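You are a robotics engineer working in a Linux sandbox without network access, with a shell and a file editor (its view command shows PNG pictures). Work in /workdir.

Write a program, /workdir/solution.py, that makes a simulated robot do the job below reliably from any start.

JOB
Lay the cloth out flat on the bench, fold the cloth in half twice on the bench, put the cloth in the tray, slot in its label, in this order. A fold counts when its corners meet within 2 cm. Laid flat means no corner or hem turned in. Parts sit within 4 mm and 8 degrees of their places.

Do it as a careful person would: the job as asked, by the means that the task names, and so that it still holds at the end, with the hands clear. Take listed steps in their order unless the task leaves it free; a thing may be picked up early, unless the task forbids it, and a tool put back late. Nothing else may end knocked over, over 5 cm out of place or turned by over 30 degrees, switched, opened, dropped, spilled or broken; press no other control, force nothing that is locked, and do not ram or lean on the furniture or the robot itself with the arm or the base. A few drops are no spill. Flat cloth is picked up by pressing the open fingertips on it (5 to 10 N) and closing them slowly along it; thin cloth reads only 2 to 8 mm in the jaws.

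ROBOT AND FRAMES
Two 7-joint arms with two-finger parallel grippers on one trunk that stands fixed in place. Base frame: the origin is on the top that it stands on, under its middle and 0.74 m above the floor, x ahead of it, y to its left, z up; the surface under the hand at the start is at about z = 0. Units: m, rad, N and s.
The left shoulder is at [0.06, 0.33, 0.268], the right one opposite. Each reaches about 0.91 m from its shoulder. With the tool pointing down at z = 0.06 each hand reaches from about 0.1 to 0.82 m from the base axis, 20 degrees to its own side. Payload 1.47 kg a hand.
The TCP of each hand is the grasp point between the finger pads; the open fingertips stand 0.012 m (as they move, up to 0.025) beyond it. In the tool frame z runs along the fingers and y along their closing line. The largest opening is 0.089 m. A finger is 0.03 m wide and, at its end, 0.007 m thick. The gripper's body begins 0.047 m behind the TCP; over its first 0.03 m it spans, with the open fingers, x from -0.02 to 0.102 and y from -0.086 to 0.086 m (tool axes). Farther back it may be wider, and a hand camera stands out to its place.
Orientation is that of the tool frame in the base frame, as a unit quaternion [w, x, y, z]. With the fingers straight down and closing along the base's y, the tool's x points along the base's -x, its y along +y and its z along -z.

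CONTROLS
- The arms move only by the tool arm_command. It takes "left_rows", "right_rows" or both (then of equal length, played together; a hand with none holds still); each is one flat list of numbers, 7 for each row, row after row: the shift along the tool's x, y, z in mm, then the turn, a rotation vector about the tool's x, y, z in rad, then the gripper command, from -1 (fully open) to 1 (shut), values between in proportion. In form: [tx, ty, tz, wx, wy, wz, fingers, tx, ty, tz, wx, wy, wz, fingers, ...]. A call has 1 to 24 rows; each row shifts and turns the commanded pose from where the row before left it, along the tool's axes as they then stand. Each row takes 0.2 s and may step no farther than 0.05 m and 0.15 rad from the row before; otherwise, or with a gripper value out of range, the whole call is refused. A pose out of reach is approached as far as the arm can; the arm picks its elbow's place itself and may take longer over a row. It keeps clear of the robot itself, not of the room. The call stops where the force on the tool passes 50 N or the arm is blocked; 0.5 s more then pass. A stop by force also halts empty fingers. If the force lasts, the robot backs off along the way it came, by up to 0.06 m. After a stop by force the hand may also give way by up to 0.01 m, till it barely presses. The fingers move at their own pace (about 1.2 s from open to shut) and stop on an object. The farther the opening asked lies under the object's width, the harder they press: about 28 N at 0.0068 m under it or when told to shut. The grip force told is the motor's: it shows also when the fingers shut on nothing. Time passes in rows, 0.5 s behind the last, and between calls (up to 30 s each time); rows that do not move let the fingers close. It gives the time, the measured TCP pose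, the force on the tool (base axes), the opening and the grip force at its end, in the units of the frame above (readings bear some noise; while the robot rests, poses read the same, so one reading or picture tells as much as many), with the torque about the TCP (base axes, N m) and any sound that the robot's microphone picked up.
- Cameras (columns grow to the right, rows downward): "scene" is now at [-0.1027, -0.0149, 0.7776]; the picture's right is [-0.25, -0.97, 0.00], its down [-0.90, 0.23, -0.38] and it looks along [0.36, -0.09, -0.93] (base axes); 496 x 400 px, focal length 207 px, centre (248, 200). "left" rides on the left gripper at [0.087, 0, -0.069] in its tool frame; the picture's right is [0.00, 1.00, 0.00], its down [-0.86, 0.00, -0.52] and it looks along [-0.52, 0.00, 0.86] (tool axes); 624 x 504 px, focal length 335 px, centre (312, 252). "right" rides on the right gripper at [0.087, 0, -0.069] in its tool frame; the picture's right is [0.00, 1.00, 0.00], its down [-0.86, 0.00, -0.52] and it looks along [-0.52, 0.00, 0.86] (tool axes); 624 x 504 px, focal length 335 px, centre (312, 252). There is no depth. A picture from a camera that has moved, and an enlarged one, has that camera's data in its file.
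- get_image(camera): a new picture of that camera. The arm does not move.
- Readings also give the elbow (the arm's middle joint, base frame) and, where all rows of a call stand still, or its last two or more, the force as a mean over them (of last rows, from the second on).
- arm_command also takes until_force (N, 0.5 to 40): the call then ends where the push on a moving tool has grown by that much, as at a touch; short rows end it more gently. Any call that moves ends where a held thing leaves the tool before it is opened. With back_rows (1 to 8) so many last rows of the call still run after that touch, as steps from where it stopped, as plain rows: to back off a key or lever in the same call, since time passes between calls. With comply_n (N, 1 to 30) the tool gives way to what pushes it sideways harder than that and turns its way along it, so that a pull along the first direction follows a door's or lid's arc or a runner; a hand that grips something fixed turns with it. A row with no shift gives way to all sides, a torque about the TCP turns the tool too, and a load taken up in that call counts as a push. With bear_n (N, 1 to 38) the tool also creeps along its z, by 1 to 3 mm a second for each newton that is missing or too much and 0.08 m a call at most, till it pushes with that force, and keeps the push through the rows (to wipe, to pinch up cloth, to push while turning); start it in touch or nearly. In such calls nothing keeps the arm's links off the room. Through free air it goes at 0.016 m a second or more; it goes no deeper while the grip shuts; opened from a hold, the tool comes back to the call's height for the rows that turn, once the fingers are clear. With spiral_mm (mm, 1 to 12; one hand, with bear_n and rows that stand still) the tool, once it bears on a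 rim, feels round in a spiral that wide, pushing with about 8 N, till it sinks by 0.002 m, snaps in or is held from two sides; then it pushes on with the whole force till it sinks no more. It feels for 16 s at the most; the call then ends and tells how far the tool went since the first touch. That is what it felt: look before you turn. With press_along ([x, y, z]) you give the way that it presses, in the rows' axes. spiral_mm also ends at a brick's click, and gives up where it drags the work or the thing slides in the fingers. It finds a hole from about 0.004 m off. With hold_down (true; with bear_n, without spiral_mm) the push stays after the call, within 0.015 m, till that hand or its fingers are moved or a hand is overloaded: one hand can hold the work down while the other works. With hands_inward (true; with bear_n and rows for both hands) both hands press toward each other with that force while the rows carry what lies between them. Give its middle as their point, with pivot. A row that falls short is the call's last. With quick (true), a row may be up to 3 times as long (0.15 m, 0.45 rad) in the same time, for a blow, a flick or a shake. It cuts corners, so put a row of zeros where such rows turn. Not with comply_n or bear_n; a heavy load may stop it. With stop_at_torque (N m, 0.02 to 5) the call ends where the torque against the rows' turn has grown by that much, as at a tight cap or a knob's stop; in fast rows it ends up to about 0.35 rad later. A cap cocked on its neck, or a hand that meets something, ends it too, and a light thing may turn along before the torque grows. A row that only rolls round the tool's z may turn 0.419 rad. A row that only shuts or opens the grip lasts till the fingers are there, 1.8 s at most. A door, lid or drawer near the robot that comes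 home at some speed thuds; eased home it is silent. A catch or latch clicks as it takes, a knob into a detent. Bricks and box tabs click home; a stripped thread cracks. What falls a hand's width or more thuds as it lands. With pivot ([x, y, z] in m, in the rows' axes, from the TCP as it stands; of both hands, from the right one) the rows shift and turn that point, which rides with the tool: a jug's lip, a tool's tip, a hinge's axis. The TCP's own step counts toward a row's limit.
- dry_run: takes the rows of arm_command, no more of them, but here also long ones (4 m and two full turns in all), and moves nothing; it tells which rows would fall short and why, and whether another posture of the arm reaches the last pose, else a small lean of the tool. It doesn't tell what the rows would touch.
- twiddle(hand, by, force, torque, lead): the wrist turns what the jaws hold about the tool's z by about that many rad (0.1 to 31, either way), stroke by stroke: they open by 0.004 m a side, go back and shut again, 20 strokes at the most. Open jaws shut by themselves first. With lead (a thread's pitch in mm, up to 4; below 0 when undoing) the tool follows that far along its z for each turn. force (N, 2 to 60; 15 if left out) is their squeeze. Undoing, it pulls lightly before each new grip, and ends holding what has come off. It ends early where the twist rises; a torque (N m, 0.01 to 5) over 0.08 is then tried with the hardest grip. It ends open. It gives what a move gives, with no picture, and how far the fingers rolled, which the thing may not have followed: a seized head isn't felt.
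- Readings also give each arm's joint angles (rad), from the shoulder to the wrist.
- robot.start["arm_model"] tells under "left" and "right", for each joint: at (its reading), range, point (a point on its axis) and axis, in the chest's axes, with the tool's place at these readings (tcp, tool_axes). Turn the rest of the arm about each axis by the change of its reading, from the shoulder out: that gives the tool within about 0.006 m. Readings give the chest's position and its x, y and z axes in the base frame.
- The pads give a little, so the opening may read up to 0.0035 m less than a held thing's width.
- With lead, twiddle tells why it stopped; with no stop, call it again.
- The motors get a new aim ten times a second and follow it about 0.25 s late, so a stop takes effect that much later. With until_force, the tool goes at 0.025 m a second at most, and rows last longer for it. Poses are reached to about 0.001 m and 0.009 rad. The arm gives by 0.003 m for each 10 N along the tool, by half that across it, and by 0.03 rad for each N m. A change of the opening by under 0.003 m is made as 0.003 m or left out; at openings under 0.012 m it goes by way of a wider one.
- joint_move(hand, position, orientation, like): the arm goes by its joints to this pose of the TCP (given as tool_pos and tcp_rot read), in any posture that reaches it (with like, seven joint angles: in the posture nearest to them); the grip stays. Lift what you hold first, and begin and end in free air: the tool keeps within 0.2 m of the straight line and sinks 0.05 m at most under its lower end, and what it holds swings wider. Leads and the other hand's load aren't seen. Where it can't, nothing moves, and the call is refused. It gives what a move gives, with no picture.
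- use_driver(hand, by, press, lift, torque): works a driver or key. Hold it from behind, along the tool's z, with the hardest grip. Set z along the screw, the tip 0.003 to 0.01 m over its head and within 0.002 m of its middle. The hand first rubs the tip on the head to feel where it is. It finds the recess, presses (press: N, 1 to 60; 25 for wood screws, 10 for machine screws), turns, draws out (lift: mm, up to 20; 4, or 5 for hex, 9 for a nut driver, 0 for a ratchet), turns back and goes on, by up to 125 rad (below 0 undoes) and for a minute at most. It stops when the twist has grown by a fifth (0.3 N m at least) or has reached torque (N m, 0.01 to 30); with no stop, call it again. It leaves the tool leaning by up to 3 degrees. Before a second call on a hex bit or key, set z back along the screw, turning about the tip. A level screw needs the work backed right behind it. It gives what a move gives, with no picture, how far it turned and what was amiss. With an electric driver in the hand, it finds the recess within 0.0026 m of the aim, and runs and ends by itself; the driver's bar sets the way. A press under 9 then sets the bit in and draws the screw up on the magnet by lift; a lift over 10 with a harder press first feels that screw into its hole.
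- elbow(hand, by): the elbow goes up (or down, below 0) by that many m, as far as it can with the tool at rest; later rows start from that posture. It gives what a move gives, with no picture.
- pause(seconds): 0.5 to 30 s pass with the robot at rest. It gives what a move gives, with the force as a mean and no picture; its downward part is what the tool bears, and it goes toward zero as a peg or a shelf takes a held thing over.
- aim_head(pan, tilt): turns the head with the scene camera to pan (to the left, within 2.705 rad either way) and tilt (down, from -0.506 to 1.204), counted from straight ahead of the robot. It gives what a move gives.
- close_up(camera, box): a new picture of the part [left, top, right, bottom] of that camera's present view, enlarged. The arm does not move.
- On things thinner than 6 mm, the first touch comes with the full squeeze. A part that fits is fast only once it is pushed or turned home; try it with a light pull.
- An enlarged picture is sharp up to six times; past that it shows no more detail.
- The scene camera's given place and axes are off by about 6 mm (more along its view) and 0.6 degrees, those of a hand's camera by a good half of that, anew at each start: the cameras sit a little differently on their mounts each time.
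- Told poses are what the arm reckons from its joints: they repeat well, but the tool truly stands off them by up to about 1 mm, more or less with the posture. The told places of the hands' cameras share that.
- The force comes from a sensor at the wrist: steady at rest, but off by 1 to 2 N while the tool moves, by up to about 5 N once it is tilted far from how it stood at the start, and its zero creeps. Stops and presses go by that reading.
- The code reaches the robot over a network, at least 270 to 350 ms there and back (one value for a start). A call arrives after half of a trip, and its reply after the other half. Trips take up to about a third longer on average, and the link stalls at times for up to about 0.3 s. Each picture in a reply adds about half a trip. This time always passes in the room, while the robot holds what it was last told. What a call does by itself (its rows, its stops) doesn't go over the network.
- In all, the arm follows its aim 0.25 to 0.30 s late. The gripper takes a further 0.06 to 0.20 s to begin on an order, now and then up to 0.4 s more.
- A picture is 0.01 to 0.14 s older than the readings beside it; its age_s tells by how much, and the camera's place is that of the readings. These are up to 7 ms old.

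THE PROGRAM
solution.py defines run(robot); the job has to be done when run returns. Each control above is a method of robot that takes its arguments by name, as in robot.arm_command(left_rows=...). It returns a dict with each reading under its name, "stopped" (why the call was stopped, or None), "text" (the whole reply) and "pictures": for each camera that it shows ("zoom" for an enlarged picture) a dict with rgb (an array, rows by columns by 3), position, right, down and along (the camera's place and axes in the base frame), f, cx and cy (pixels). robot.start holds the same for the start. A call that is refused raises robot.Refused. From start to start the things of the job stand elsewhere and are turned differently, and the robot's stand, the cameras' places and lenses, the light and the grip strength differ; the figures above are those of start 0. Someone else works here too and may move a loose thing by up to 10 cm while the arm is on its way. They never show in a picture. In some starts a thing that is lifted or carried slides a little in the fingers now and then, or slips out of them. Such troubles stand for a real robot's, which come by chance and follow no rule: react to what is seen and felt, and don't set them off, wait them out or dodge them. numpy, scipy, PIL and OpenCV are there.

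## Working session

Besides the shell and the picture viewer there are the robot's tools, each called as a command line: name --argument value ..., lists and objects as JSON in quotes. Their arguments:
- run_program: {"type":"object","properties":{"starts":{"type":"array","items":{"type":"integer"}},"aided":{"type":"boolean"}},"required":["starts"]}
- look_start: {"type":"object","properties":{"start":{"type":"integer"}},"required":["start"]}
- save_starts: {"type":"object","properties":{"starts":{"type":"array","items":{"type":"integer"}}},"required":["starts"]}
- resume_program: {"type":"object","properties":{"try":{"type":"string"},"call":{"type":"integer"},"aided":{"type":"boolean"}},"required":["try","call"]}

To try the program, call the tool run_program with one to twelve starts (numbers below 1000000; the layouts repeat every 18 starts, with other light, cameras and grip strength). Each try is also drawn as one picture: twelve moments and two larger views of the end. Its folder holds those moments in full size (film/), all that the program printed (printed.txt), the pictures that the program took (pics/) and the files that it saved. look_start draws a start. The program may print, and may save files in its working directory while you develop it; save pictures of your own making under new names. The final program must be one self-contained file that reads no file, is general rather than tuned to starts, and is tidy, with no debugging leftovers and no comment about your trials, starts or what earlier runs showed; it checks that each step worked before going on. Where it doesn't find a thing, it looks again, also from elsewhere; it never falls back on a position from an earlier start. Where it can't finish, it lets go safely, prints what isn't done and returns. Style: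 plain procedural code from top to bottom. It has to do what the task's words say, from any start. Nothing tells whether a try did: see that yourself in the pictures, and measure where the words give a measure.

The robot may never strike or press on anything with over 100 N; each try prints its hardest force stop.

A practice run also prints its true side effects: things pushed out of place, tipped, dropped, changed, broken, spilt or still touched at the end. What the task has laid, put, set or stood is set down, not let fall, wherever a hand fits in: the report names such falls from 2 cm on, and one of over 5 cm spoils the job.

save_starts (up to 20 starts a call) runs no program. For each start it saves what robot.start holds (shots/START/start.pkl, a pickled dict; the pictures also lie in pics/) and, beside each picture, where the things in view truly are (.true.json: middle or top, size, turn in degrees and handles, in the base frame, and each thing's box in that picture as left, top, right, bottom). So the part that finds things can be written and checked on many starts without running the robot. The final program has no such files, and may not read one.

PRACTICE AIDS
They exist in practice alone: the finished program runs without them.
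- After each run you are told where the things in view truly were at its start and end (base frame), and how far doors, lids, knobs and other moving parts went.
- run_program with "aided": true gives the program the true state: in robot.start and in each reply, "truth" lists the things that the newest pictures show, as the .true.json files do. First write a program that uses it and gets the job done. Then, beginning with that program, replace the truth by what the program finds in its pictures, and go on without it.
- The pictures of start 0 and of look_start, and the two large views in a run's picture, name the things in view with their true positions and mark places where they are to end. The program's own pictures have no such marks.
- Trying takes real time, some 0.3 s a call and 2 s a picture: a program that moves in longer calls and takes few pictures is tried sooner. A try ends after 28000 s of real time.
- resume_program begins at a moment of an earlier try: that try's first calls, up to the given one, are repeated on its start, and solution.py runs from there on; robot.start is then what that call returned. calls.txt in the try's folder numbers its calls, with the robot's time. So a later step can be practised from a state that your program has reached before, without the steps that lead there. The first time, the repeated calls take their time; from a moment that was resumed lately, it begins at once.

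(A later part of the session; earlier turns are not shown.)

run_program --starts '[112,113,114,115,116,117,118,119,120,121,122,123]' --aided true

```text
start 112: the program crashed; ended at 274 s after 146 calls; force stops 0; side effects: none; picture: runs/206_start112/film.png
truly, at the start (base frame, m): cloth middle [0.213, -0.71, 0.006], its own corners [[0.334, -0.832, 0.003], [0.365, -0.625, 0.005], [0.075, -0.61, 0.001], [0.068, -0.747, 0.001]], 59% lying open; bench top [0.225, -0.22, 0.0], turned 90.0 degrees; tray top [0.38, 0.01, 0.014], turned 90.0 degrees; label card middle [0.55, -0.03, 0.035], turned 90.0 degrees; tray middle [0.38, 0.01, 0.037], turned 90.0 degrees; fabric project board middle [0.42, 0.01, 0.012], turned 90.0 degrees
truly, at the end (base frame, m): cloth middle [0.382, 0.007, 0.017], its own corners [[0.312, -0.06, 0.015], [0.308, -0.05, 0.018], [0.311, -0.086, 0.015], [0.323, -0.065, 0.015]], 29% lying open; bench top [0.225, -0.22, 0.0], turned 90.0 degrees; tray top [0.379, 0.01, 0.014], turned 90.0 degrees; label card middle [0.27, 0.011, 0.065], turned 90.0 degrees; tray middle [0.379, 0.01, 0.037], turned 90.0 degrees; fabric project board middle [0.42, 0.01, 0.012], turned 90.0 degrees
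strip      top-bottom (ahead, left): right [9, -1] left [-11, -1] len [292, 292] top 15
ridge [3, 3] 3 64
packet   al [7, 4, -15, 4] lat [1, 1, 6, -8] | outer -3 inner -19 gap 11 rot -7 m 15 MAX 24 top 20
scoop 1.9
in tray  al [5, 15, -21, 0] lat [1, 5, 3, -10] | outer 10 inner -21 gap 21 rot -8 m 8 MAX 36 top 35
in tray? [[74, -81], [72, 74], [-83, 54], [-63, -92]] [155, 157, 147, 137] 0.0223
Traceback (most recent call last):
  File "solution.py", line 1132, in run
    do_label(done)
    ~~~~~~~~^^^^^^
  File "solution.py", line 1108, in do_label
    label = see_label()
  File "solution.py", line 908, in see_label
    raise KeyError("label not found")  #DBG
    ^^^^^^^^^^^^^^^^^^^^^^^^^^^^^^^^^
KeyError: 'label not found'

start 113: the program ran to its end; ended at 243 s after 111 calls; force stops 0; side effects: none; picture: runs/206_start113/film.png
truly, at the start (base frame, m): cloth middle [0.219, -0.745, 0.006], its own corners [[0.356, -0.848, 0.003], [0.358, -0.639, 0.005], [0.068, -0.665, 0.001], [0.081, -0.803, 0.001]], 60% lying open; bench top [0.225, -0.22, 0.0], turned 90.0 degrees; tray top [0.38, 0.01, 0.014], turned 90.0 degrees; label card middle [0.55, -0.03, 0.035], turned 90.0 degrees; tray middle [0.38, 0.01, 0.037], turned 90.0 degrees; fabric project board middle [0.42, 0.01, 0.012], turned 90.0 degrees
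truly, at the end (base frame, m): cloth middle [0.383, 0.01, 0.018], its own corners [[0.313, -0.056, 0.015], [0.316, -0.053, 0.018], [0.314, -0.074, 0.017], [0.323, -0.068, 0.015]], 27% lying open; bench top [0.225, -0.22, 0.0], turned 90.0 degrees; tray top [0.38, 0.01, 0.014], turned 90.0 degrees; label card middle [0.27, 0.01, 0.065], turned 90.0 degrees; tray middle [0.38, 0.01, 0.037], turned 90.0 degrees; fabric project board middle [0.42, 0.01, 0.012], turned 90.0 degrees
strip      top-bottom (ahead, left): right [4, -1] left [-10, 0] len [290, 289] top 15
ridge [3, 6] 3 64
packet   al [4, 3, -5, -2] lat [-2, 1, 6, -5] | outer -0 inner -4 gap 7 rot -7 m 7 MAX 12 top 32
scoop 4.4
in tray  al [7, 10, -11, -5] lat [4, 1, 2, -7] | outer 3 inner -6 gap 16 rot -3 m 12 MAX 21 top 34
in tray? [[81, -73], [67, 78], [-62, 79], [-62, -82]] [151, 129, 161, 144] 0.0212
card [270, 10, 65] 90.0 90

start 114: the program ran to its end; ended at 325 s after 146 calls; force stops 0; side effects: none; picture: runs/206_start114/film.png
truly, at the start (base frame, m): cloth middle [0.229, -0.733, 0.006], its own corners [[0.345, -0.859, 0.003], [0.385, -0.655, 0.005], [0.096, -0.626, 0.001], [0.083, -0.764, 0.001]], 60% lying open; bench top [0.225, -0.22, 0.0], turned 90.0 degrees; tray top [0.38, 0.01, 0.014], turned 90.0 degrees; label card middle [0.55, -0.03, 0.035], turned 90.0 degrees; tray middle [0.38, 0.01, 0.037], turned 90.0 degrees; fabric project board middle [0.42, 0.01, 0.012], turned 90.0 degrees
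truly, at the end (base frame, m): cloth middle [0.382, 0.019, 0.018], its own corners [[0.316, -0.052, 0.015], [0.325, -0.049, 0.018], [0.309, -0.058, 0.016], [0.313, -0.054, 0.015]], 27% lying open; bench top [0.225, -0.22, 0.0], turned 90.0 degrees; tray top [0.38, 0.01, 0.014], turned 90.0 degrees; label card middle [0.271, 0.008, 0.065], turned 90.0 degrees; tray middle [0.38, 0.01, 0.037], turned 90.0 degrees; fabric project board middle [0.42, 0.01, 0.012], turned 90.0 degrees
strip      top-bottom (ahead, left): right [6, -1] left [-13, 0] len [291, 290] top 15
ridge [6, 10] 4 64
ridge [9, 7] 4 67
ridge [5, 4] 4 60
packet   al [4, 0, -4, 0] lat [-5, -2, 8, 0] | outer -4 inner -5 gap 4 rot -5 m 5 MAX 15 top 23
scoop 3.2
in tray  al [2, 4, -5, -1] lat [0, -10, 7, 3] | outer 2 inner -4 gap 6 rot 3 m 14 MAX 18 top 39
in tray? [[78, -63], [71, 86], [-83, 76], [-66, -66]] [150, 154, 143, 144] 0.0200
card [271, 8, 65] 90.0 90

start 115: the program crashed; ended at 266 s after 147 calls; force stops 0; side effects: none; picture: runs/206_start115/film.png
truly, at the start (base frame, m): cloth middle [0.292, -0.7, 0.006], its own corners [[0.433, -0.796, 0.003], [0.425, -0.588, 0.005], [0.137, -0.628, 0.001], [0.156, -0.765, 0.001]], 59% lying open; bench top [0.225, -0.22, 0.0], turned 90.0 degrees; tray top [0.38, 0.01, 0.014], turned 90.0 degrees; label card middle [0.55, -0.03, 0.035], turned 90.0 degrees; tray middle [0.38, 0.01, 0.037], turned 90.0 degrees; fabric project board middle [0.42, 0.01, 0.012], turned 90.0 degrees
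truly, at the end (base frame, m): cloth middle [0.373, 0.015, 0.018], its own corners [[0.289, -0.04, 0.015], [0.304, -0.048, 0.017], [0.295, -0.052, 0.016], [0.299, -0.046, 0.015]], 26% lying open; bench top [0.225, -0.22, 0.0], turned 90.0 degrees; tray top [0.38, 0.01, 0.014], turned 90.0 degrees; label card middle [0.27, 0.011, 0.065], turned 90.0 degrees; tray middle [0.38, 0.01, 0.037], turned 90.0 degrees; fabric project board middle [0.42, 0.01, 0.012], turned 90.0 degrees
strip      top-bottom (ahead, left): right [8, -3] left [-15, 0] len [293, 290] top 14
ridge [3, 3] 4 64
packet   al [13, -4, -10, 0] lat [13, -4, -6, -2] | outer -17 inner -10 gap 9 rot 10 m 13 MAX 30 top 23
scoop 4.0
in tray  al [6, -1, -6, 1] lat [8, -7, 2, -2] | outer -8 inner -6 gap 5 rot 6 m 19 MAX 17 top 38
in tray? [[52, -84], [72, 71], [-79, 86], [-86, -59]] [156, 152, 146, 141] 0.0195
Traceback (most recent call last):
  File "solution.py", line 1132, in run
    do_label(done)
    ~~~~~~~~^^^^^^
  File "solution.py", line 1108, in do_label
    label = see_label()
  File "solution.py", line 908, in see_label
    raise KeyError("label not found")  #DBG
    ^^^^^^^^^^^^^^^^^^^^^^^^^^^^^^^^^
KeyError: 'label not found'

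start 116: the program ran to its end; ended at 554 s after 271 calls; force stops 0; side effects: none; picture: runs/206_start116/film.png
truly, at the start (base frame, m): cloth middle [0.24, -0.714, 0.006], its own corners [[0.379, -0.815, 0.003], [0.378, -0.607, 0.005], [0.088, -0.636, 0.001], [0.103, -0.774, 0.001]], 59% lying open; bench top [0.225, -0.22, 0.0], turned 90.0 degrees; tray top [0.38, 0.01, 0.014], turned 90.0 degrees; label card middle [0.55, -0.03, 0.035], turned 90.0 degrees; tray middle [0.38, 0.01, 0.037], turned 90.0 degrees; fabric project board middle [0.42, 0.01, 0.012], turned 90.0 degrees
truly, at the end (base frame, m): cloth middle [0.383, 0.006, 0.018], its own corners [[0.312, -0.06, 0.015], [0.309, -0.05, 0.018], [0.311, -0.08, 0.015], [0.324, -0.065, 0.015]], 28% lying open; bench top [0.225, -0.22, 0.0], turned 90.0 degrees; tray top [0.379, 0.01, 0.014], turned 90.0 degrees; label card middle [0.307, -0.1, 0.065], turned -90.0 degrees; tray middle [0.379, 0.01, 0.037], turned 90.0 degrees; fabric project board middle [0.419, 0.01, 0.012], turned 90.0 degrees
strip      top-bottom (ahead, left): right [10, -2] left [-11, -1] len [290, 289] top 15
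ridge [4, 3] 3 64
packet   al [7, -3, -8, 4] lat [4, -4, 7, -6] | outer -10 inner -12 gap 4 rot -3 m 21 MAX 18 top 23
scoop 2.0
in tray  al [4, 14, -16, -1] lat [2, 5, 3, -10] | outer 10 inner -15 gap 17 rot -8 m 10 MAX 30 top 37
in tray? [[74, -84], [74, 73], [-60, 76], [-63, -88]] [156, 134, 164, 137] 0.0221
Trying again: the left hand did not get there (stopped in row 4 (left hand): the held thing left the tool; the commanded pose is now the measured one).
Trying again: the label did not go into its slot.
Trying again: the label did not go into its slot.
Gave up: the label could not be slotted in. Not done: slot in the label.

start 117: the program ran to its end; ended at 778 s after 326 calls; force stops 0; side effects: none; picture: runs/206_start117/film.png
truly, at the start (base frame, m): cloth middle [0.208, -0.737, 0.006], its own corners [[0.337, -0.85, 0.003], [0.354, -0.642, 0.005], [0.063, -0.646, 0.001], [0.066, -0.785, 0.001]], 60% lying open; bench top [0.225, -0.22, 0.0], turned 90.0 degrees; tray top [0.38, 0.01, 0.014], turned 90.0 degrees; label card middle [0.55, -0.03, 0.035], turned 90.0 degrees; tray middle [0.38, 0.01, 0.037], turned 90.0 degrees; fabric project board middle [0.42, 0.01, 0.012], turned 90.0 degrees
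truly, at the end (base frame, m): cloth middle [0.382, 0.007, 0.018], its own corners [[0.313, -0.059, 0.015], [0.309, -0.05, 0.017], [0.311, -0.081, 0.015], [0.32, -0.065, 0.015]], 28% lying open; bench top [0.225, -0.22, 0.0], turned 90.0 degrees; tray top [0.38, 0.01, 0.014], turned 90.0 degrees; label card middle [0.415, -0.225, 0.001], turned 30.0 degrees; tray middle [0.38, 0.01, 0.037], turned 90.0 degrees; fabric project board middle [0.42, 0.01, 0.012], turned 90.0 degrees
strip      top-bottom (ahead, left): right [9, -1] left [-9, 1] len [293, 291] top 15
ridge [3, 8] 4 64
ridge [10, 5] 4 67
ridge [8, 5] 4 60
ridge [10, 3] 4 67
ridge [9, 3] 4 62
ridge [8, 3] 4 56
Trying again: the middle of the strip could not be gripped.
strip      top-bottom (ahead, left): right [8, -1] left [-14, -3] len [290, 292] top 15
ridge [8, 4] 4 64
ridge [10, 3] 4 67
ridge [3, 6] 4 60
packet   al [7, 1, -11, 2] lat [-1, 0, 6, -5] | outer -6 inner -13 gap 8 rot -6 m 10 MAX 19 top 22
scoop 3.7
in tray  al [5, 13, -17, -2] lat [0, 4, 2, -7] | outer 8 inner -15 gap 19 rot -7 m 5 MAX 30 top 37
in tray? [[74, -82], [75, 72], [-82, 55], [-64, -88]] [155, 158, 143, 139] 0.0215
Trying again: the left hand did not get there (stopped in row 6 (left hand): the held thing left the tool; the commanded pose is now the measured one).
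Trying again: the label did not go into its slot.
Trying again: the label was not handed over.
Trying again: it found no way there; nothing moved.
Gave up: the label could not be slotted in. Not done: slot in the label.

start 118: the program ran to its end; ended at 297 s after 132 calls; force stops 0; side effects: none; picture: runs/206_start118/film.png
truly, at the start (base frame, m): cloth middle [0.184, -0.716, 0.006], its own corners [[0.318, -0.822, 0.003], [0.325, -0.614, 0.005], [0.035, -0.633, 0.001], [0.044, -0.772, 0.001]], 60% lying open; bench top [0.225, -0.22, 0.0], turned 90.0 degrees; tray top [0.38, 0.01, 0.014], turned 90.0 degrees; label card middle [0.55, -0.03, 0.035], turned 90.0 degrees; tray middle [0.38, 0.01, 0.037], turned 90.0 degrees; fabric project board middle [0.42, 0.01, 0.012], turned 90.0 degrees
truly, at the end (base frame, m): cloth middle [0.384, 0.012, 0.019], its own corners [[0.314, -0.052, 0.015], [0.316, -0.053, 0.017], [0.321, -0.081, 0.015], [0.337, -0.072, 0.015]], 28% lying open; bench top [0.225, -0.22, 0.0], turned 90.0 degrees; tray top [0.38, 0.01, 0.014], turned 90.0 degrees; label card middle [0.271, 0.01, 0.065], turned 90.0 degrees; tray middle [0.38, 0.01, 0.037], turned 90.0 degrees; fabric project board middle [0.42, 0.01, 0.012], turned 90.0 degrees
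strip      top-bottom (ahead, left): right [7, -2] left [-9, -1] len [293, 292] top 14
ridge [3, 8] 4 64
ridge [4, 3] 4 67
packet   al [14, -3, -9, -2] lat [6, -4, 5, -8] | outer -16 inner -7 gap 11 rot -2 m 23 MAX 23 top 24
scoop 3.3
in tray  al [12, 11, -17, -7] lat [8, 6, 1, -15] | outer -1 inner -9 gap 24 rot -7 m 18 MAX 30 top 40
in tray? [[85, -72], [62, 84], [-61, 79], [-53, -88]] [157, 124, 167, 139] 0.0213
card [271, 10, 65] 90.0 90

start 119: the program ran to its end; ended at 241 s after 111 calls; force stops 0; side effects: none; picture: runs/206_start119/film.png
truly, at the start (base frame, m): cloth middle [0.179, -0.651, 0.006], its own corners [[0.299, -0.772, 0.003], [0.332, -0.567, 0.005], [0.042, -0.549, 0.001], [0.033, -0.686, 0.001]], 60% lying open; bench top [0.225, -0.22, 0.0], turned 90.0 degrees; tray top [0.38, 0.01, 0.014], turned 90.0 degrees; label card middle [0.55, -0.03, 0.035], turned 90.0 degrees; tray middle [0.38, 0.01, 0.037], turned 90.0 degrees; fabric project board middle [0.42, 0.01, 0.012], turned 90.0 degrees
truly, at the end (base frame, m): cloth middle [0.376, 0.008, 0.018], its own corners [[0.303, -0.055, 0.015], [0.302, -0.051, 0.017], [0.289, -0.06, 0.015], [0.305, -0.053, 0.016]], 27% lying open; bench top [0.225, -0.22, 0.0], turned 90.0 degrees; tray top [0.38, 0.01, 0.014], turned 90.0 degrees; label card middle [0.272, 0.01, 0.065], turned 90.0 degrees; tray middle [0.38, 0.01, 0.037], turned 90.0 degrees; fabric project board middle [0.42, 0.01, 0.012], turned 90.0 degrees
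strip      top-bottom (ahead, left): right [6, -5] left [-12, 0] len [294, 289] top 15
ridge [3, 3] 3 64
packet   al [9, -4, -11, 5] lat [1, -6, 8, -2] | outer -13 inner -16 gap 5 rot -2 m 18 MAX 21 top 29
scoop 4.5
in tray  al [0, 3, -5, 1] lat [-3, -2, 10, -5] | outer 3 inner -7 gap 4 rot -8 m 14 MAX 17 top 42
in tray? [[61, -88], [76, 64], [-75, 78], [-84, -69]] [153, 151, 147, 146] 0.0210
card [272, 10, 65] 90.0 93

start 120: the program ran to its end; ended at 248 s after 118 calls; force stops 0; side effects: none; picture: runs/206_start120/film.png
truly, at the start (base frame, m): cloth middle [0.183, -0.711, 0.006], its own corners [[0.309, -0.827, 0.003], [0.331, -0.62, 0.005], [0.041, -0.617, 0.001], [0.04, -0.755, 0.001]], 60% lying open; bench top [0.225, -0.22, 0.0], turned 90.0 degrees; tray top [0.38, 0.01, 0.014], turned 90.0 degrees; label card middle [0.55, -0.03, 0.035], turned 90.0 degrees; tray middle [0.38, 0.01, 0.037], turned 90.0 degrees; fabric project board middle [0.42, 0.01, 0.012], turned 90.0 degrees
truly, at the end (base frame, m): cloth middle [0.369, 0.008, 0.018], its own corners [[0.285, -0.042, 0.015], [0.293, -0.046, 0.018], [0.283, -0.052, 0.017], [0.29, -0.049, 0.015]], 27% lying open; bench top [0.225, -0.22, 0.0], turned 90.0 degrees; tray top [0.38, 0.01, 0.014], turned 90.0 degrees; label card middle [0.271, 0.009, 0.065], turned 90.0 degrees; tray middle [0.379, 0.01, 0.037], turned 90.0 degrees; fabric project board middle [0.419, 0.01, 0.012], turned 90.0 degrees
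strip      top-bottom (ahead, left): right [6, 3] left [-13, -1] len [291, 295] top 15
ridge [5, 4] 4 64
packet   al [10, -1, -7, -1] lat [7, -6, 2, -4] | outer -12 inner -6 gap 9 rot 4 m 19 MAX 18 top 23
scoop 2.0
in tray  al [5, 1, -5, -2] lat [2, -6, 6, -2] | outer -4 inner -3 gap 6 rot -0 m 16 MAX 13 top 38
in tray? [[48, -94], [69, 60], [-76, 85], [-93, -61]] [155, 146, 147, 145] 0.0200
card [271, 9, 65] 90.0 91

start 121: the program ran to its end; ended at 251 s after 114 calls; force stops 0; side effects: none; picture: runs/206_start121/film.png
truly, at the start (base frame, m): cloth middle [0.228, -0.731, 0.006], its own corners [[0.337, -0.863, 0.003], [0.387, -0.66, 0.005], [0.101, -0.62, 0.001], [0.08, -0.756, 0.001]], 60% lying open; bench top [0.225, -0.22, 0.0], turned 90.0 degrees; tray top [0.38, 0.01, 0.014], turned 90.0 degrees; label card middle [0.55, -0.03, 0.035], turned 90.0 degrees; tray middle [0.38, 0.01, 0.037], turned 90.0 degrees; fabric project board middle [0.42, 0.01, 0.012], turned 90.0 degrees
truly, at the end (base frame, m): cloth middle [0.378, 0.011, 0.018], its own corners [[0.304, -0.051, 0.015], [0.31, -0.049, 0.018], [0.301, -0.064, 0.017], [0.31, -0.061, 0.015]], 27% lying open; bench top [0.225, -0.22, 0.0], turned 90.0 degrees; tray top [0.38, 0.01, 0.014], turned 90.0 degrees; label card middle [0.271, 0.011, 0.065], turned 90.0 degrees; tray middle [0.379, 0.01, 0.037], turned 90.0 degrees; fabric project board middle [0.42, 0.01, 0.012], turned 90.0 degrees
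strip      top-bottom (ahead, left): right [4, 2] left [-9, -1] len [291, 294] top 14
ridge [4, 6] 3 64
packet   al [7, -1, -5, -1] lat [2, -5, 7, -4] | outer -9 inner -4 gap 6 rot -2 m 18 MAX 13 top 23
scoop 2.3
in tray  al [5, 7, -8, -5] lat [2, -4, 5, -4] | outer 2 inner -3 gap 13 rot -1 m 15 MAX 18 top 37
in tray? [[70, -79], [72, 76], [-81, 60], [-74, -73]] [154, 154, 133, 145] 0.0210
card [271, 11, 65] 90.0 90

start 122: the program ran to its end; ended at 251 s after 112 calls; force stops 0; side effects: none; picture: runs/206_start122/film.png
truly, at the start (base frame, m): cloth middle [0.192, -0.7, 0.006], its own corners [[0.328, -0.806, 0.003], [0.333, -0.597, 0.005], [0.043, -0.617, 0.001], [0.053, -0.755, 0.001]], 59% lying open; bench top [0.225, -0.22, 0.0], turned 90.0 degrees; tray top [0.38, 0.01, 0.014], turned 90.0 degrees; label card middle [0.55, -0.03, 0.035], turned 90.0 degrees; tray middle [0.38, 0.01, 0.037], turned 90.0 degrees; fabric project board middle [0.42, 0.01, 0.012], turned 90.0 degrees
truly, at the end (base frame, m): cloth middle [0.383, 0.009, 0.018], its own corners [[0.314, -0.058, 0.015], [0.308, -0.048, 0.017], [0.306, -0.071, 0.015], [0.32, -0.064, 0.015]], 28% lying open; bench top [0.225, -0.22, 0.0], turned 90.0 degrees; tray top [0.38, 0.01, 0.014], turned 90.0 degrees; label card middle [0.27, 0.009, 0.065], turned 90.0 degrees; tray middle [0.379, 0.01, 0.037], turned 90.0 degrees; fabric project board middle [0.42, 0.01, 0.012], turned 90.0 degrees
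strip      top-bottom (ahead, left): right [4, 2] left [-13, -1] len [290, 294] top 15
ridge [3, 2] 3 64
packet   al [3, 2, -3, -2] lat [-1, -2, 9, -6] | outer -2 inner -0 gap 5 rot -7 m 16 MAX 15 top 22
scoop 1.9
in tray  al [2, 12, -11, -4] lat [-2, 4, 6, -8] | outer 10 inner -7 gap 14 rot -10 m 8 MAX 23 top 35
in tray? [[73, -82], [76, 71], [-57, 77], [-67, -79]] [154, 133, 157, 140] 0.0213
card [270, 9, 65] 90.0 90

start 123: the program ran to its end; ended at 263 s after 117 calls; force stops 0; side effects: none; picture: runs/206_start123/film.png
truly, at the start (base frame, m): cloth middle [0.222, -0.624, 0.006], its own corners [[0.36, -0.726, 0.003], [0.36, -0.518, 0.005], [0.071, -0.545, 0.001], [0.084, -0.682, 0.001]], 60% lying open; bench top [0.225, -0.22, 0.0], turned 90.0 degrees; tray top [0.38, 0.01, 0.014], turned 90.0 degrees; label card middle [0.55, -0.03, 0.035], turned 90.0 degrees; tray middle [0.38, 0.01, 0.037], turned 90.0 degrees; fabric project board middle [0.42, 0.01, 0.012], turned 90.0 degrees
truly, at the end (base frame, m): cloth middle [0.383, 0.007, 0.018], its own corners [[0.306, -0.055, 0.015], [0.312, -0.053, 0.017], [0.341, -0.093, 0.017], [0.314, -0.061, 0.015]], 29% lying open; bench top [0.225, -0.22, 0.0], turned 90.0 degrees; tray top [0.38, 0.01, 0.014], turned 90.0 degrees; label card middle [0.27, 0.009, 0.065], turned 90.0 degrees; tray middle [0.379, 0.01, 0.037], turned 90.0 degrees; fabric project board middle [0.42, 0.01, 0.012], turned 90.0 degrees
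strip      top-bottom (ahead, left): right [6, -4] left [-12, 1] len [291, 286] top 15
ridge [3, 3] 4 64
packet   al [14, -3, -22, 11] lat [15, -2, -23, 10] | outer -16 inner -32 gap 11 rot 25 m -15 MAX 52 top 22
scoop 2.0
in tray  al [11, 13, -28, 5] lat [12, 6, -23, 4] | outer 2 inner -32 gap 23 rot 16 m -21 MAX 52 top 38
in tray? [[79, -79], [72, 76], [-84, 55], [-38, -100]] [155, 158, 162, 119] 0.0220
card [270, 9, 65] 90.0 90
```

```bash
cd /workdir/runs; for d in $(ls -d 1[6-9][0-9]_* 20[0-4]_* ); do f=$d/printed.txt; if grep -q "^strip" $f && grep -q "^packet" $f; then echo "$d $(grep '^ridge' $f | sed 's/ridge //' | tr '\n' ' ') | $(grep '^packet' $f | head -1| sed 's/.*| //') | $(grep '^scoop' $f | tr '\n' ' ') | $(grep '^in tray ' $f | grep -v '?' | head -1 | sed 's/.*| //')"; fi; done
```

```text
164_start43 [[4, 3]]  | packet   along [9, -2, -11, 5] lat [6, -3, -1, -2] z [-1, 1, 1, -1] rot 5 max 21 top 23 | scoop 2.0 along [8, 1, -12, 3] lat [5, -3, 0, -2] z [-1, 1, 2, -1] rot 3 max 21 top 24  | in tray  along [7, 8, -16, 2] lat [3, 3, -2, -4] z [-2, 1, 1, -2] rot -1 max 25 top 39
164_start46 [[4, 3]]  | packet   along [3, -3, -3, 3] lat [3, -9, 2, 4] z [-1, 2, 1, -1] rot 7 max 15 top 27 | scoop 2.1 along [2, -1, -4, 3] lat [3, -8, 2, 3] z [-1, 2, 1, -1] rot 6 max 12 top 31  | in tray  along [1, 3, -6, 3] lat [0, -3, 2, 0] z [-1, 2, 1, -1] rot 0 max 11 top 39
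164_start47 [[3, 3]]  | packet   along [5, 0, -7, 2] lat [4, -8, 1, 3] z [-1, 2, -1, -1] rot 7 max 13 top 26 | scoop 3.2 along [6, -1, -6, 2] lat [3, -8, 2, 3] z [-1, 2, -1, -1] rot 6 max 14 top 41  | in tray  along [6, -5, -3, 3] lat [2, -7, 2, 2] z [-2, -1, 3, 1] rot 4 max 13 top 43
164_start49 [[3, 9], [3, 9], [3, 9]] [[4, 8], [4, 8], [4, 8]] [[3, 3]]  | packet   along [1, 6, -4, -4] lat [0, -2, 8, -6] z [-1, 2, 0, -1] rot -7 max 14 top 21 | scoop 3.7 along [0, 7, -3, -5] lat [-1, -1, 9, -7] z [-1, 2, 0, -1] rot -8 max 16 top 22  | in tray  along [1, 9, -8, -2] lat [1, 0, 6, -7] z [-1, 2, 0, -1] rot -6 max 18 top 34
171_start101 [[4, 4]]  | packet   along [5, -1, -6, 2] lat [5, -5, 4, -3] z [-1, 3, -1, -1] rot 1 max 12 top 23 | scoop 2.4 along [4, 0, -5, 1] lat [5, -5, 4, -3] z [-1, 2, 0, -1] rot 1 max 10 top 22  | in tray  along [2, -3, -2, 2] lat [3, -5, 6, -4] z [-1, 2, 0, 0] rot -0 max 11 top 37
171_start102 [[4, 10], [4, 7], [4, 5]]  | packet   along [6, -4, -6, 4] lat [7, -10, 3, 0] z [-2, 1, 1, -2] rot 7 max 20 top 22 | scoop 3.2 along [3, 4, -7, 1] lat [7, -11, 3, 1] z [-2, 1, 1, -2] rot 8 max 19 top 26  | in tray  along [3, 8, -9, -2] lat [10, -11, 1, 0] z [-1, 2, 1, -1] rot 10 max 22 top 39
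171_start104 [[4, 3]]  | packet   along [4, 1, -8, 3] lat [3, -4, 2, -1] z [-2, 1, 1, -2] rot 2 max 13 top 23 | scoop 2.7 along [1, 8, -9, 0] lat [3, -3, 2, -1] z [-2, 1, 2, -2] rot 1 max 18 top 29  | in tray  along [-3, 12, -7, -3] lat [2, -1, 2, -3] z [-2, 1, 2, -1] rot -1 max 19 top 40
171_start43 [[4, 3]]  | packet   along [3, 2, -5, 0] lat [4, -6, 4, -2] z [-2, 1, 1, -2] rot 2 max 11 top 23 | scoop 3.2 along [3, 2, -5, 0] lat [4, -6, 4, -3] z [-2, 1, 1, -2] rot 2 max 12 top 27  | in tray  along [5, 6, -9, -2] lat [5, -10, 5, 0] z [-1, 2, 1, -1] rot 5 max 21 top 38
175_start102 [[4, 4]]  | packet   along [-5, 5, -2, 2] lat [-4, 5, 3, -4] z [0, 0, 0, 0] rot -8 max 14 top 25 | scoop 2.0 along [-2, 4, -3, 1] lat [-3, 4, 2, -3] z [2, -1, -1, 1] rot -6 max 10 top 28  | in tray  along [8, 3, -8, -4] lat [-9, 7, 2, 0] z [1, -2, -1, 1] rot -9 max 19 top 38
175_start104 [[8, 8], [8, 8], [3, 8]] [[4, 8], [4, 8], [4, 3]]  | packet   along [-1, 8, -8, 0] lat [-1, 1, -2, 1] z [1, -1, -1, 0] rot 0 max 16 top 20 | scoop 2.0 along [3, 7, -8, -2] lat [-1, 1, -1, 1] z [1, -1, -1, 1] rot 0 max 16 top 24  | in tray  along [12, 8, -12, -7] lat [-9, 2, 3, 5] z [1, -1, -1, 2] rot -4 max 27 top 34
175_start43 [[3, 10], [3, 3]]  | packet   along [-4, 11, -5, -2] lat [-1, -2, -2, 5] z [1, -1, -1, 0] rot 4 max 16 top 35 | scoop 2.0 along [-2, 10, -5, -3] lat [0, -3, -3, 5] z [0, 0, 0, 0] rot 5 max 16 top 23  | in tray  along [10, 9, -12, -7] lat [-11, -2, 2, 10] z [1, -1, -1, 1] rot -1 max 28 top 38
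180_start101 [[4, 4]]  | packet   along [11, -2, -17, 9] lat [12, -3, -8, -2] z [-1, 0, 1, 0] rot 10 max 35 top 16 | scoop 2.1 along [10, 0, -18, 8] lat [12, -3, -7, -2] z [-1, 1, 1, -1] rot 10 max 35 top 18  | in tray  along [8, 6, -22, 7] lat [12, 1, -11, -3] z [-1, 2, 1, -1] rot 9 max 38 top 42
180_start102 [[8, 3], [8, 3], [8, 3]] [[4, 3]]  | packet   along [4, 0, -6, 3] lat [4, -1, 5, -8] z [-1, 1, 0, 0] rot -4 max 15 top 19 | scoop 6.1 along [3, 1, -7, 2] lat [4, -1, 4, -8] z [-1, 1, 0, 0] rot -4 max 15 top 22  | in tray  along [-5, 9, -4, -1] lat [3, 3, 1, -8] z [-2, 1, 1, -1] rot -4 max 15 top 41
180_start43 [[3, 3]]  | packet   along [7, -2, -11, 6] lat [10, -5, -3, -3] z [-1, 1, 0, -1] rot 8 max 22 top 17 | scoop 3.2 along [7, 0, -12, 5] lat [9, -5, -2, -3] z [-1, 2, 1, -1] rot 6 max 21 top 39  | in tray  along [1, 5, -8, 1] lat [9, -3, -2, -5] z [-2, 1, 1, -1] rot 5 max 15 top 37
180_start46 [[3, 3]]  | packet   along [8, -2, -13, 8] lat [5, -4, 0, -2] z [-1, 2, -1, 0] rot 3 max 21 top 18 | scoop 2.1 along [7, -1, -14, 7] lat [5, -2, 1, -3] z [-1, 2, -1, 0] rot 2 max 22 top 19  | in tray  along [5, 5, -16, 7] lat [4, 1, -1, -3] z [-1, 2, -1, 0] rot 0 max 23 top 39
181_start101 [[4, 4]]  | packet   along [6, -3, -6, 4] lat [7, -9, 1, 2] z [-1, 2, 1, -1] rot 9 max 19 top 28 | scoop 6.3 along [6, -3, -6, 3] lat [7, -10, 1, 2] z [-1, 2, 1, -1] rot 9 max 19 top 37  | in tray  along [3, 0, -5, 2] lat [6, -10, 3, 2] z [-1, 2, 1, -1] rot 7 max 17 top 44
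181_start102 [[10, 4], [10, 4], [3, 4]]  | packet   along [6, -2, -8, 4] lat [9, -9, -2, 1] z [-1, 1, 0, -1] rot 11 max 20 top 29 | scoop 4.3 along [6, -2, -8, 3] lat [9, -9, -2, 1] z [-1, 2, 1, -1] rot 10 max 20 top 30  | in tray  along [2, 6, -8, 1] lat [6, -3, -2, -2] z [-2, 1, 1, -2] rot 5 max 14 top 43
181_start46 [[4, 5]]  | packet   along [6, -2, -7, 2] lat [2, -5, 6, -3] z [-1, 2, 1, -1] rot -1 max 14 top 23 | scoop 3.2 along [6, -1, -6, 1] lat [2, -5, 6, -4] z [-2, 1, 1, -2] rot -2 max 13 top 35  | in tray  along [1, 2, -3, 1] lat [-1, -4, 8, -4] z [-2, 1, 1, -1] rot -5 max 13 top 37
187_start43 [[4, 3]]  | outer -13 inner -13 gap 5 rot 3 m 13 MAX 18 top 23 | scoop 2.8  | outer -2 inner -13 gap 6 rot 1 m 12 MAX 14 top 36
187_start44 [[10, 3], [10, 3], [3, 3]]  | outer -7 inner -10 gap 6 rot 16 m 17 MAX 26 top 28 | scoop 2.2  | outer -12 inner -7 gap 5 rot 12 m 19 MAX 24 top 43
187_start47 [[9, 4], [8, 4], [3, 4]]  | outer -7 inner -8 gap 6 rot 12 m 17 MAX 22 top 29 | scoop 3.6  | outer -3 inner -6 gap 12 rot 9 m 18 MAX 18 top 43
187_start48 [[4, 3]]  | outer -8 inner -6 gap 3 rot 2 m 15 MAX 12 top 23 | scoop 2.0  | outer 4 inner -5 gap 8 rot -0 m 11 MAX 14 top 37
187_start49 [[8, 4], [8, 4], [8, 4]] [[8, 6], [8, 3], [8, 3]] [[3, 3]]  | outer -8 inner -4 gap 3 rot -1 m 15 MAX 12 top 23 | scoop 4.4  | outer -11 inner -1 gap -0 rot 5 m 25 MAX 23 top 36
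188_start45 [4, 4] 0 56  | outer -1 inner -5 gap 5 rot 3 m 10 MAX 10 top 22 |  | 
188_start50 [4, 4] 0 56  | outer -5 inner -7 gap 4 rot 13 m 17 MAX 22 top 26 | scoop 3.6  | outer -5 inner -6 gap 3 rot 6 m 12 MAX 13 top 42
189_start65 [9, 4] 0 56 [4, 3] 0 60  | outer -8 inner -9 gap 7 rot 6 m 10 MAX 16 top 22 | scoop 3.6  | outer -12 inner -4 gap 5 rot 8 m 18 MAX 21 top 37
189_start66 [5, 3] 0 56  | outer -6 inner -7 gap 6 rot -2 m 11 MAX 13 top 22 | scoop 7.1  | outer 3 inner -5 gap 10 rot -4 m 8 MAX 14 top 36
189_start67 [4, 3] 0 56  | outer -4 inner -5 gap 4 rot -5 m 14 MAX 13 top 21 | scoop 4.1  | outer 1 inner -1 gap 1 rot -4 m 14 MAX 11 top 36
189_start68 [4, 3] 0 56  | outer -9 inner -6 gap 2 rot 2 m 18 MAX 15 top 23 | scoop 2.4  | outer 1 inner -6 gap 2 rot 0 m 18 MAX 14 top 38
193_start65 [4, 3] 0 56  | outer -2 inner -7 gap 5 rot 3 m 10 MAX 10 top 24 | scoop 8.0  | outer 21 inner -4 gap 11 rot 3 m 6 MAX 24 top 43
193_start70 [4, 3] 0 56  | outer -9 inner -7 gap 2 rot 4 m 16 MAX 15 top 23 | scoop 4.0  | outer -3 inner -5 gap 1 rot 3 m 20 MAX 15 top 38
193_start71 [4, 8] 0 56 [3, 4] 0 60  | outer -6 inner -5 gap 4 rot -4 m 15 MAX 12 top 22 | scoop 2.4  | outer 2 inner -6 gap 7 rot 0 m 15 MAX 14 top 37
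193_start72 [5, 6] 0 56 [4, 7] 0 60 [9, 3] 1 53 [3, 4] -1 58  | outer -9 inner -12 gap 4 rot 1 m 21 MAX 16 top 24 | scoop 3.2  | outer 1 inner -3 gap 2 rot -7 m 18 MAX 16 top 35
193_start73 [5, 7] 0 56 [4, 5] 0 60  | outer -4 inner 6 gap 1 rot -10 m 21 MAX 21 top 23 | scoop 4.0  | outer 6 inner 2 gap 5 rot -3 m 25 MAX 23 top 38
195_start74 [5, 6] 0 67  | outer -3 inner -6 gap 2 rot -1 m 15 MAX 11 top 23 | scoop 2.7  | outer 11 inner -5 gap 8 rot 4 m 19 MAX 21 top 43
195_start76 [4, 5] 0 67  | outer -0 inner -13 gap -0 rot -3 m 8 MAX 15 top 22 | scoop 5.4  | outer 2 inner -5 gap -1 rot 1 m 12 MAX 10 top 37
195_start77 [3, 4] 0 67  | outer 3 inner -4 gap 4 rot -2 m 10 MAX 9 top 22 | scoop 6.5 scoop 8.2 scoop 8.8  | outer 18 inner -4 gap 11 rot 2 m 10 MAX 22 top 37
195_start78 [3, 5] 0 67  | outer 2 inner -3 gap 6 rot 1 m 10 MAX 11 top 22 | scoop 2.8  | outer 21 inner -3 gap 21 rot -3 m 3 MAX 33 top 38
195_start93 [3, 3] 0 67  | outer -6 inner -5 gap 7 rot -12 m 24 MAX 25 top 24 | scoop 1.9  | outer 3 inner -4 gap 17 rot -13 m 18 MAX 27 top 33
204_start111 [4, 3] 0 67  | outer -1 inner 1 gap 6 rot -0 m 20 MAX 14 top 23 | scoop 3.2  | outer 24 inner -1 gap 17 rot -0 m 15 MAX 29 top 41
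204_start79 [4, 7] 0 63 [4, 4] 0 67  | outer -2 inner -4 gap 5 rot -7 m 15 MAX 15 top 21 | scoop 2.6  | outer 6 inner -3 gap 6 rot 3 m 24 MAX 22 top 39
204_start80 [4, 4] 0 63  | outer -5 inner -5 gap 5 rot -5 m 15 MAX 14 top 21 | scoop 1.5 scoop 1.5 scoop 0.9 scoop 1.2  | outer 33 inner -1 gap 19 rot 5 m 17 MAX 44 top 43
204_start81 [4, 7] 0 67 [4, 7] 0 67 [4, 4] 1 60  | outer -2 inner -5 gap 4 rot -5 m 11 MAX 12 top 23 | scoop 8.0  | outer -2 inner -5 gap 19 rot 3 m 24 MAX 24 top 39
204_start82 [4, 6] 0 63 [4, 3] 0 67  | outer -2 inner 1 gap 3 rot -9 m 17 MAX 17 top 21 | scoop 3.5  | outer -1 inner 3 gap 1 rot -5 m 18 MAX 15 top 36
204_start83 [3, 6] 0 67 [9, 7] 0 67 [4, 3] 1 60  | outer -5 inner -7 gap 7 rot -4 m 17 MAX 14 top 22 | scoop 3.2  | outer 5 inner -7 gap 13 rot -5 m 13 MAX 20 top 34
204_start84 [3, 6] 0 67 [4, 4] 0 67  | outer 5 inner 1 gap 4 rot -11 m 11 MAX 17 top 20 | scoop 6.5  | outer 41 inner 4 gap 23 rot -13 m 5 MAX 47 top 39
204_start85 [4, 4] 0 67  | outer -2 inner -4 gap 3 rot 2 m 16 MAX 10 top 23 | scoop 4.4  | outer 30 inner 1 gap 22 rot 8 m 20 MAX 39 top 43
```

```bash
cd /workdir/runs; for s in 116 117; do echo == $s; grep -n "" 206_start$s/log.txt | sed -n '/in tray?/,$p' | cut -c1-230 | head -90; done
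```

```text
== 116
40:[193] in tray? [[74, -84], [74, 73], [-60, 76], [-63, -88]] [156, 134, 164, 137] 0.0221
41:[195] find left 2 1.00 [  0.3773   0.0094 360.1045]
42:[195] find left 1 0.84 [  0.5479  -0.0319 179.8123]
43:[195] card edge 79.8 2.11
44:[195] card [548, -31] -0.2 tray [377, 9] 0.1
45:[203] gripped w 1.7 tcp [549.1 -30.7  63.7] elbow [246, 215, 470] ('card', [549, -30, 36], 'in tool', [-1, 0, 28], 90.0, 89, [9, 62])
46:[207] STOP stopped in row 4 (left hand): the held thing left the tool; the commanded pose is now the measured one
47:[207] short left [0.2675 0.0094 0.1497] [ 0.2101 -0.0305  0.0005]
48:[207] trouble w 0.0 tcp [477.6 -21.1 150.2] elbow [180, 250, 528] ('card', [502, -27, 29], 'in tool', [6, -25, 121], 90.0, 47, [9, 48])
49:[218] find left 2 0.84 [  0.3762   0.0095 359.8591]
50:[218] find left 1 0.87 [  0.547   -0.0327 179.9946]
51:[218] card edge 107.4 1.08
52:[220] find left 2 0.75 [  0.3759   0.0093 359.8421]
53:[220] find left 1 0.88 [  0.5472  -0.0327 179.9482]
54:[220] card edge 109.8 1.08
55:[223] label 0.06 [493, -28, 37] [89. 47.  1.] [ 0.01 -0.1 ]
56:[223] label err [-2, -1, 0] yaw 90/90 tilt 47/47
57:[223] seated? [226, -37, -40] [-0.01  0.73  0.68]
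58:[232] calibrate right [  2.1  -6.4  -5.8 -35.1  16.4  -4.5] 1.06
59:[232] label err [-2, -1, 0] yaw 90/90 tilt 47/47
60:[238] edges True [0, 0, 7]
61:[240] uneven [0.77]
62:[241] uneven [-0.09]
63:[248] closed [493.5 -25.1  54.2] w 81.8 13.6 [0.7, 1.6, 3.8]
64:[266] find left 2 0.99 [  0.3759   0.0094 359.9761]
65:[266] find left 1 0.87 [ 0.5471 -0.0327  0.0694]
66:[266] card edge 107.7 1.11
67:[268] find left 2 0.96 [ 0.3761  0.0092 -0.1241]
68:[268] find left 1 0.87 [  0.5472  -0.0329 179.9522]
69:[268] card edge 109.8 1.11
70:[279] label 0.06 [388, -252, 1] [ 0. -1.  1.] [ 0.16 -0.21]
71:[279] label err [-2, -1, 0] yaw 0/0 tilt 1/0
72:[279] seated? [121, -262, -75] [-0.01 -0.01  1.  ]
73:[288] calibrate right [ 4.4 -2.  -7.   4.3 -1.   0.9] 0.88
74:[288] label 0.06 [391, -251, 2] [ 0. -1.  0.] [ 0.11 -0.21]
75:[288] label err [1, 0, 1] yaw 0/0 tilt 1/0
76:[294] edges True [1, 1, -3]
77:[296] uneven [0.54]
78:[297] uneven [0.29]
79:[304] closed [ 392.  -245.2   20.7] w 81.5 12.8 [0.2, 0.2, 5.0]
80:[323] passed w 1.7 tcp [ 409.7 -197.3  168. ] elbow [166, 221, 524] ('card', [410, -221, 155], 'in tool', [0, 1, 27], 0.0, 30, [141, 169])
81:[336] feel [-2, 0] h 36.1 w 1.7 tcp [264.4   9.1  89.6] elbow [79, 299, 564] ('card', [264, 8, 63], 'in tool', [1, 1, 27], -90.0, 90, [37, 89])
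82:[345] feel [40, -108] h 43.6 w 1.7 tcp [307.7 -98.6  97.1] elbow [128, 224, 538] ('card', [308, -100, 65], 'in tool', [1, 0, 32], -90.0, 90, [39, 92])
83:[354] feel [-2, 0] h 32.3 w 1.7 tcp [265.5   9.4  90.4] elbow [78, 299, 564] ('card', [265, 9, 59], 'in tool', [0, 0, 31], -91.0, 90, [32, 85])
84:[364] feel [40, -108] h 39.1 w 1.7 tcp [307.3 -97.6  97.2] elbow [131, 227, 538] ('card', [307, -99, 65], 'in tool', [1, 0, 32], -90.0, 90, [39, 92])
85:[373] feel [-2, 0] h 34.1 w 1.7 tcp [265.2   9.2  92.3] elbow [77, 299, 564] ('card', [265, 9, 54], 'in tool', [0, 0, 38], -90.0, 90, [27, 81])
86:[382] feel [40, -108] h 45.9 w 1.7 tcp [307.1 -99.4 104.1] elbow [132, 229, 539] ('card', [307, -100, 65], 'in tool', [1, 0, 39], -90.0, 90, [38, 92])
87:[391] feel [-2, 0] h 33.5 w 1.7 tcp [265.2   9.2  98.6] elbow [73, 302, 564] ('card', [265, 9, 60], 'in tool', [0, 0, 39], -90.0, 90, [33, 87])
88:[400] feel [40, -108] h 38.8 w 1.7 tcp [307.3 -98.2 103.9] elbow [134, 232, 539] ('card', [307, -99, 65], 'in tool', [1, 0, 39], -90.0, 90, [38, 92])
89:[400] trouble w 1.7 tcp [307.3 -98.2 103.9] elbow [134, 232, 539] ('card', [307, -99, 65], 'in tool', [1, 0, 39], -90.0, 90, [38, 92])
90:[412] find left 2 0.79 [  0.3766   0.0091 359.9364]
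91:[412] find left 1 0.87 [  0.547   -0.0329 179.8449]
92:[412] card edge 107.4 1.09
93:[414] find left 2 0.86 [  0.3765   0.0092 359.8127]
94:[414] find left 1 0.87 [  0.5475  -0.0286 179.7402]
95:[414] card edge 98.4 1.08
96:[417] label 0.03 [346, -100, 41] [90.  0.  0.] [-1.76  0.61]
97:[417] label err [-1, -1, 1] yaw -90/-90 tilt 0/0
98:[417] seated? [78, -110, -36] [ 0.01 -0.    1.  ]
99:[425] calibrate right [ 4.9 -2.5 -6.8 -0.4 -3.9  2. ] 0.89
100:[425] label 0.02 [347, -98, 42] [90.  4. -0.] [-0.79  1.06]
101:[425] label err [0, 1, 3] yaw -90/-90 tilt 4/0
102:[431] edges False [1, 0, -13]
103:[437] closed [354.3 -98.4  48.5] w 81.8 12.7 [-0.1, 0.8, 0.3]
104:[458] passed w 1.7 tcp [ 409.9 -196.1  169.6] elbow [165, 223, 525] ('card', [410, -221, 155], 'in tool', [0, 0, 29], 0.0, 30, [141, 169])
105:[471] feel [-2, 0] h 36.0 w 1.7 tcp [265.3   9.2  89.5] elbow [79, 299, 564] ('card', [265, 8, 61], 'in tool', [1, 0, 29], -90.0, 90, [34, 88])
106:[480] feel [40, -108] h 40.5 w 1.7 tcp [307.5 -97.2  94. ] elbow [129, 223, 537] ('card', [308, -98, 65], 'in tool', [1, 0, 29], -90.0, 90, [39, 92])
107:[489] feel [-2, 0] h 34.5 w 1.7 tcp [266.    9.5  89.5] elbow [79, 298, 563] ('card', [266, 9, 61], 'in tool', [1, 0, 28], -90.0, 90, [34, 87])
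108:[499] feel [40, -108] h 39.0 w 1.7 tcp [307.1 -99.   94. ] elbow [132, 224, 537] ('card', [307, -100, 65], 'in tool', [1, 0, 29], -90.0, 90, [39, 92])
109:[508] feel [-2, 0] h 34.4 w 1.7 tcp [265.4   9.4  89.4] elbow [77, 298, 563] ('card', [265, 9, 59], 'in tool', [0, 1, 30], -90.0, 90, [32, 85])
110:[517] feel [40, -108] h 45.1 w 1.7 tcp [307.6 -99.4 100.1] elbow [134, 228, 538] ('card', [307, -100, 65], 'in tool', [1, 0, 35], -90.0, 90, [39, 92])
111:[525] feel [-2, 0] h 65.0 w 1.7 tcp [266.3   9.4 126.1] elbow [59, 316, 565] ('card', [266, 9, 91], 'in tool', [0, 0, 35], -90.0, 90, [65, 118])
112:[529] feel [-2, 0] h 65.0 w 1.7 tcp [265.9   9.5 126.1] elbow [59, 316, 565] ('card', [266, 9, 91], 'in tool', [0, 0, 35], -90.0, 90, [65, 118])
113:[533] feel [0, 0] h 65.1 w 1.7 tcp [268.2   9.2 126.2] elbow [60, 315, 565] ('card', [268, 9, 91], 'in tool', [0, 0, 35], -90.0, 90, [65, 118])
114:[536] feel [0, 0] h 70.9 w 1.7 tcp [268.8   8.6 132. ] elbow [59, 316, 565] ('card', [268, 8, 92], 'in tool', [1, 1, 40], -90.0, 90, [65, 118])
115:[544] feel [40, -108] h 44.7 w 1.7 tcp [307.5 -99.1 105.8] elbow [134, 233, 539] ('card', [307, -100, 65], 'in tool', [1, 1, 41], -90.0, 90, [39, 92])
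116:[544] trouble w 1.7 tcp [307.5 -99.1 105.8] elbow [134, 233, 539] ('card', [307, -100, 65], 'in tool', [1, 1, 41], -90.0, 90, [39, 92])
== 117
72:[542] in tray? [[74, -82], [75, 72], [-82, 55], [-64, -88]] [155, 158, 143, 139] 0.0215
73:[544] find left 2 0.86 [0.3793 0.0103 0.2756]
74:[544] find left 1 0.87 [ 0.5503 -0.0269 -0.0007]
75:[544] card edge 79.5 1.93
76:[544] card [550, -30] -0.0 tray [379, 10] 0.3
77:[552] gripped w 1.5 tcp [549.5 -30.   63.9] elbow [249, 219, 469] ('card', [550, -30, 35], 'in tool', [0, 0, 29], 90.0, 90, [9, 62])
78:[554] STOP stopped in row 6 (left hand): the held thing left the tool; the commanded pose is now the measured one
79:[554] short left [ 0.5495 -0.03    0.1499] [ 0.0012  0.0005 -0.032 ]
80:[554] trouble w 0.0 tcp [550.7 -29.5 117.9] elbow [236, 228, 486] ('card', [550, -28, 35], 'in tool', [-2, 1, 83], 90.0, 90, [9, 62])
81:[566] find left 2 0.88 [0.3795 0.0101 0.1119]
82:[566] find left 1 0.88 [ 0.5503 -0.0311 -0.3512]
83:[566] card edge 79.5 1.80
84:[566] card [550, -28] -0.4 tray [380, 10] 0.1
85:[575] gripped w 1.5 tcp [550.2 -27.3  63.7] elbow [250, 221, 469] ('card', [550, -28, 35], 'in tool', [1, 0, 29], 90.0, 90, [9, 62])
86:[585] feel [-2, 0] h 70.6 w 1.5 tcp [268.3  10.4 125.3] elbow [53, 310, 565] ('card', [268, 10, 92], 'in tool', [0, 0, 33], 90.0, 90, [65, 118])
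87:[593] feel [40, -108] h 43.7 w 1.5 tcp [311.1 -98.9  98.4] elbow [150, 236, 536] ('card', [311, -100, 65], 'in tool', [1, 0, 33], 90.0, 90, [39, 92])
88:[601] feel [-2, 0] h 69.1 w 1.5 tcp [268.9  10.2 128.5] elbow [51, 311, 565] ('card', [269, 10, 92], 'in tool', [0, 0, 36], 90.0, 90, [65, 118])
89:[609] feel [40, -108] h 42.6 w 1.5 tcp [310.9 -97.8 102. ] elbow [150, 238, 537] ('card', [311, -99, 65], 'in tool', [1, 0, 37], 90.0, 90, [39, 92])
90:[616] feel [-2, 0] h 71.3 w 1.5 tcp [268.4  10.2 134.3] elbow [46, 313, 565] ('card', [268, 10, 92], 'in tool', [0, 0, 42], 90.0, 90, [65, 118])
91:[625] feel [40, -108] h 45.1 w 1.5 tcp [310.1 -97.5 108.1] elbow [148, 241, 538] ('card', [310, -98, 65], 'in tool', [1, 0, 43], 90.0, 90, [38, 92])
92:[632] feel [-2, 0] h 65.3 w 1.5 tcp [267.6  11.  134.4] elbow [45, 313, 565] ('card', [268, 10, 92], 'in tool', [1, 0, 42], 90.0, 90, [65, 119])
93:[636] feel [-2, 0] h 68.0 w 1.5 tcp [269.8   9.9 137.1] elbow [45, 313, 565] ('card', [270, 9, 92], 'in tool', [1, 0, 45], 90.0, 91, [65, 119])
94:[645] feel [40, -108] h 41.4 w 1.5 tcp [310.5 -98.2 110.5] elbow [149, 242, 538] ('card', [310, -99, 65], 'in tool', [1, 1, 45], 90.0, 91, [38, 92])
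95:[645] trouble w 1.5 tcp [310.5 -98.2 110.5] elbow [149, 242, 538] ('card', [310, -99, 65], 'in tool', [1, 1, 45], 90.0, 91, [38, 92])
96:[657] find left 2 0.79 [0.3796 0.0099 0.3368]
97:[657] find left 1 0.87 [ 0.5506 -0.0312 -0.0136]
98:[657] card edge 108.3 1.11
99:[659] find left 2 0.62 [0.3791 0.0089 0.1209]
100:[659] find left 1 0.88 [ 0.5504 -0.0306  0.5136]
101:[659] card edge 109.8 1.11
102:[662] label 0.06 [353, -97, 44] [90.  1. -1.] [-1.89  0.66]
103:[662] label err [3, 1, 4] yaw -90/90 tilt 2/180
104:[662] seated? [82, -106, -32] [-0.02 -0.01  1.  ]
105:[670] calibrate right [-0.   1.8 -2.1 -0.3  0.7 -9.8] 0.82
106:[670] label 0.02 [349, -98, 41] [90.  2. -1.] [-0.9   1.25]
107:[670] label err [-1, 0, 2] yaw -90/90 tilt 2/180
108:[677] edges False [1, 0, -13]
109:[683] closed [356.3 -98.4  48.1] w 82.2 12.8 [-1.3, -0.7, 0.7]
110:[699] trouble w 0.0 tcp [ 411.7 -195.7  168.8] elbow [166, 222, 525] ('card', [411, -238, 157], 'in tool', [-1, 11, 43], 180.0, 156, [145, 169])
111:[714] find left 2 0.87 [0.3799 0.0099 0.3075]
112:[714] find left 1 0.88 [ 0.5507 -0.0308  0.2734]
113:[714] card edge 109.8 1.11
114:[717] find left 2 0.77 [0.3787 0.01   0.3272]
115:[717] find left 1 0.88 [ 0.5502 -0.0307  0.2806]
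116:[717] card edge 109.8 1.14
117:[723] label 0.10 [411, -256, 2] [180.   0.   0.] [ 0.22 -0.18]
118:[723] label err [2, -1, 1] yaw 180/179 tilt 0/0
119:[723] seated? [140, -265, -74] [-0.  0.  1.]
120:[734] calibrate right [  0.6   1.8  -2.    0.8  -3.6 -11. ] 0.94
121:[734] label 0.07 [408, -255, 2] [180.  -2.   0.] [-0.02 -0.16]
122:[734] label err [-1, 0, 1] yaw 179/179 tilt 2/0
123:[740] edges True [0, 0, -3]
124:[741] uneven [-0.67]
125:[743] uneven [-0.24]
126:[745] STOP stopped in row 4 (right hand): the held thing left the tool; the commanded pose is now the measured one
127:[750] closed [ 409.  -259.6   20.6] w 81.5 12.8 [-0.1, 0.8, 4.1]
128:[760] short right [ 0.41   -0.2145  0.1798] [ 0.0001 -0.0079 -0.0078]
129:[760] trouble w 88.7 tcp [437.9 330.  280.2] elbow [13, 330, 562] ('card', [415, -224, 147], 'in tool', [-23, 554, 134], 30.0, 29, [129, 166])
```

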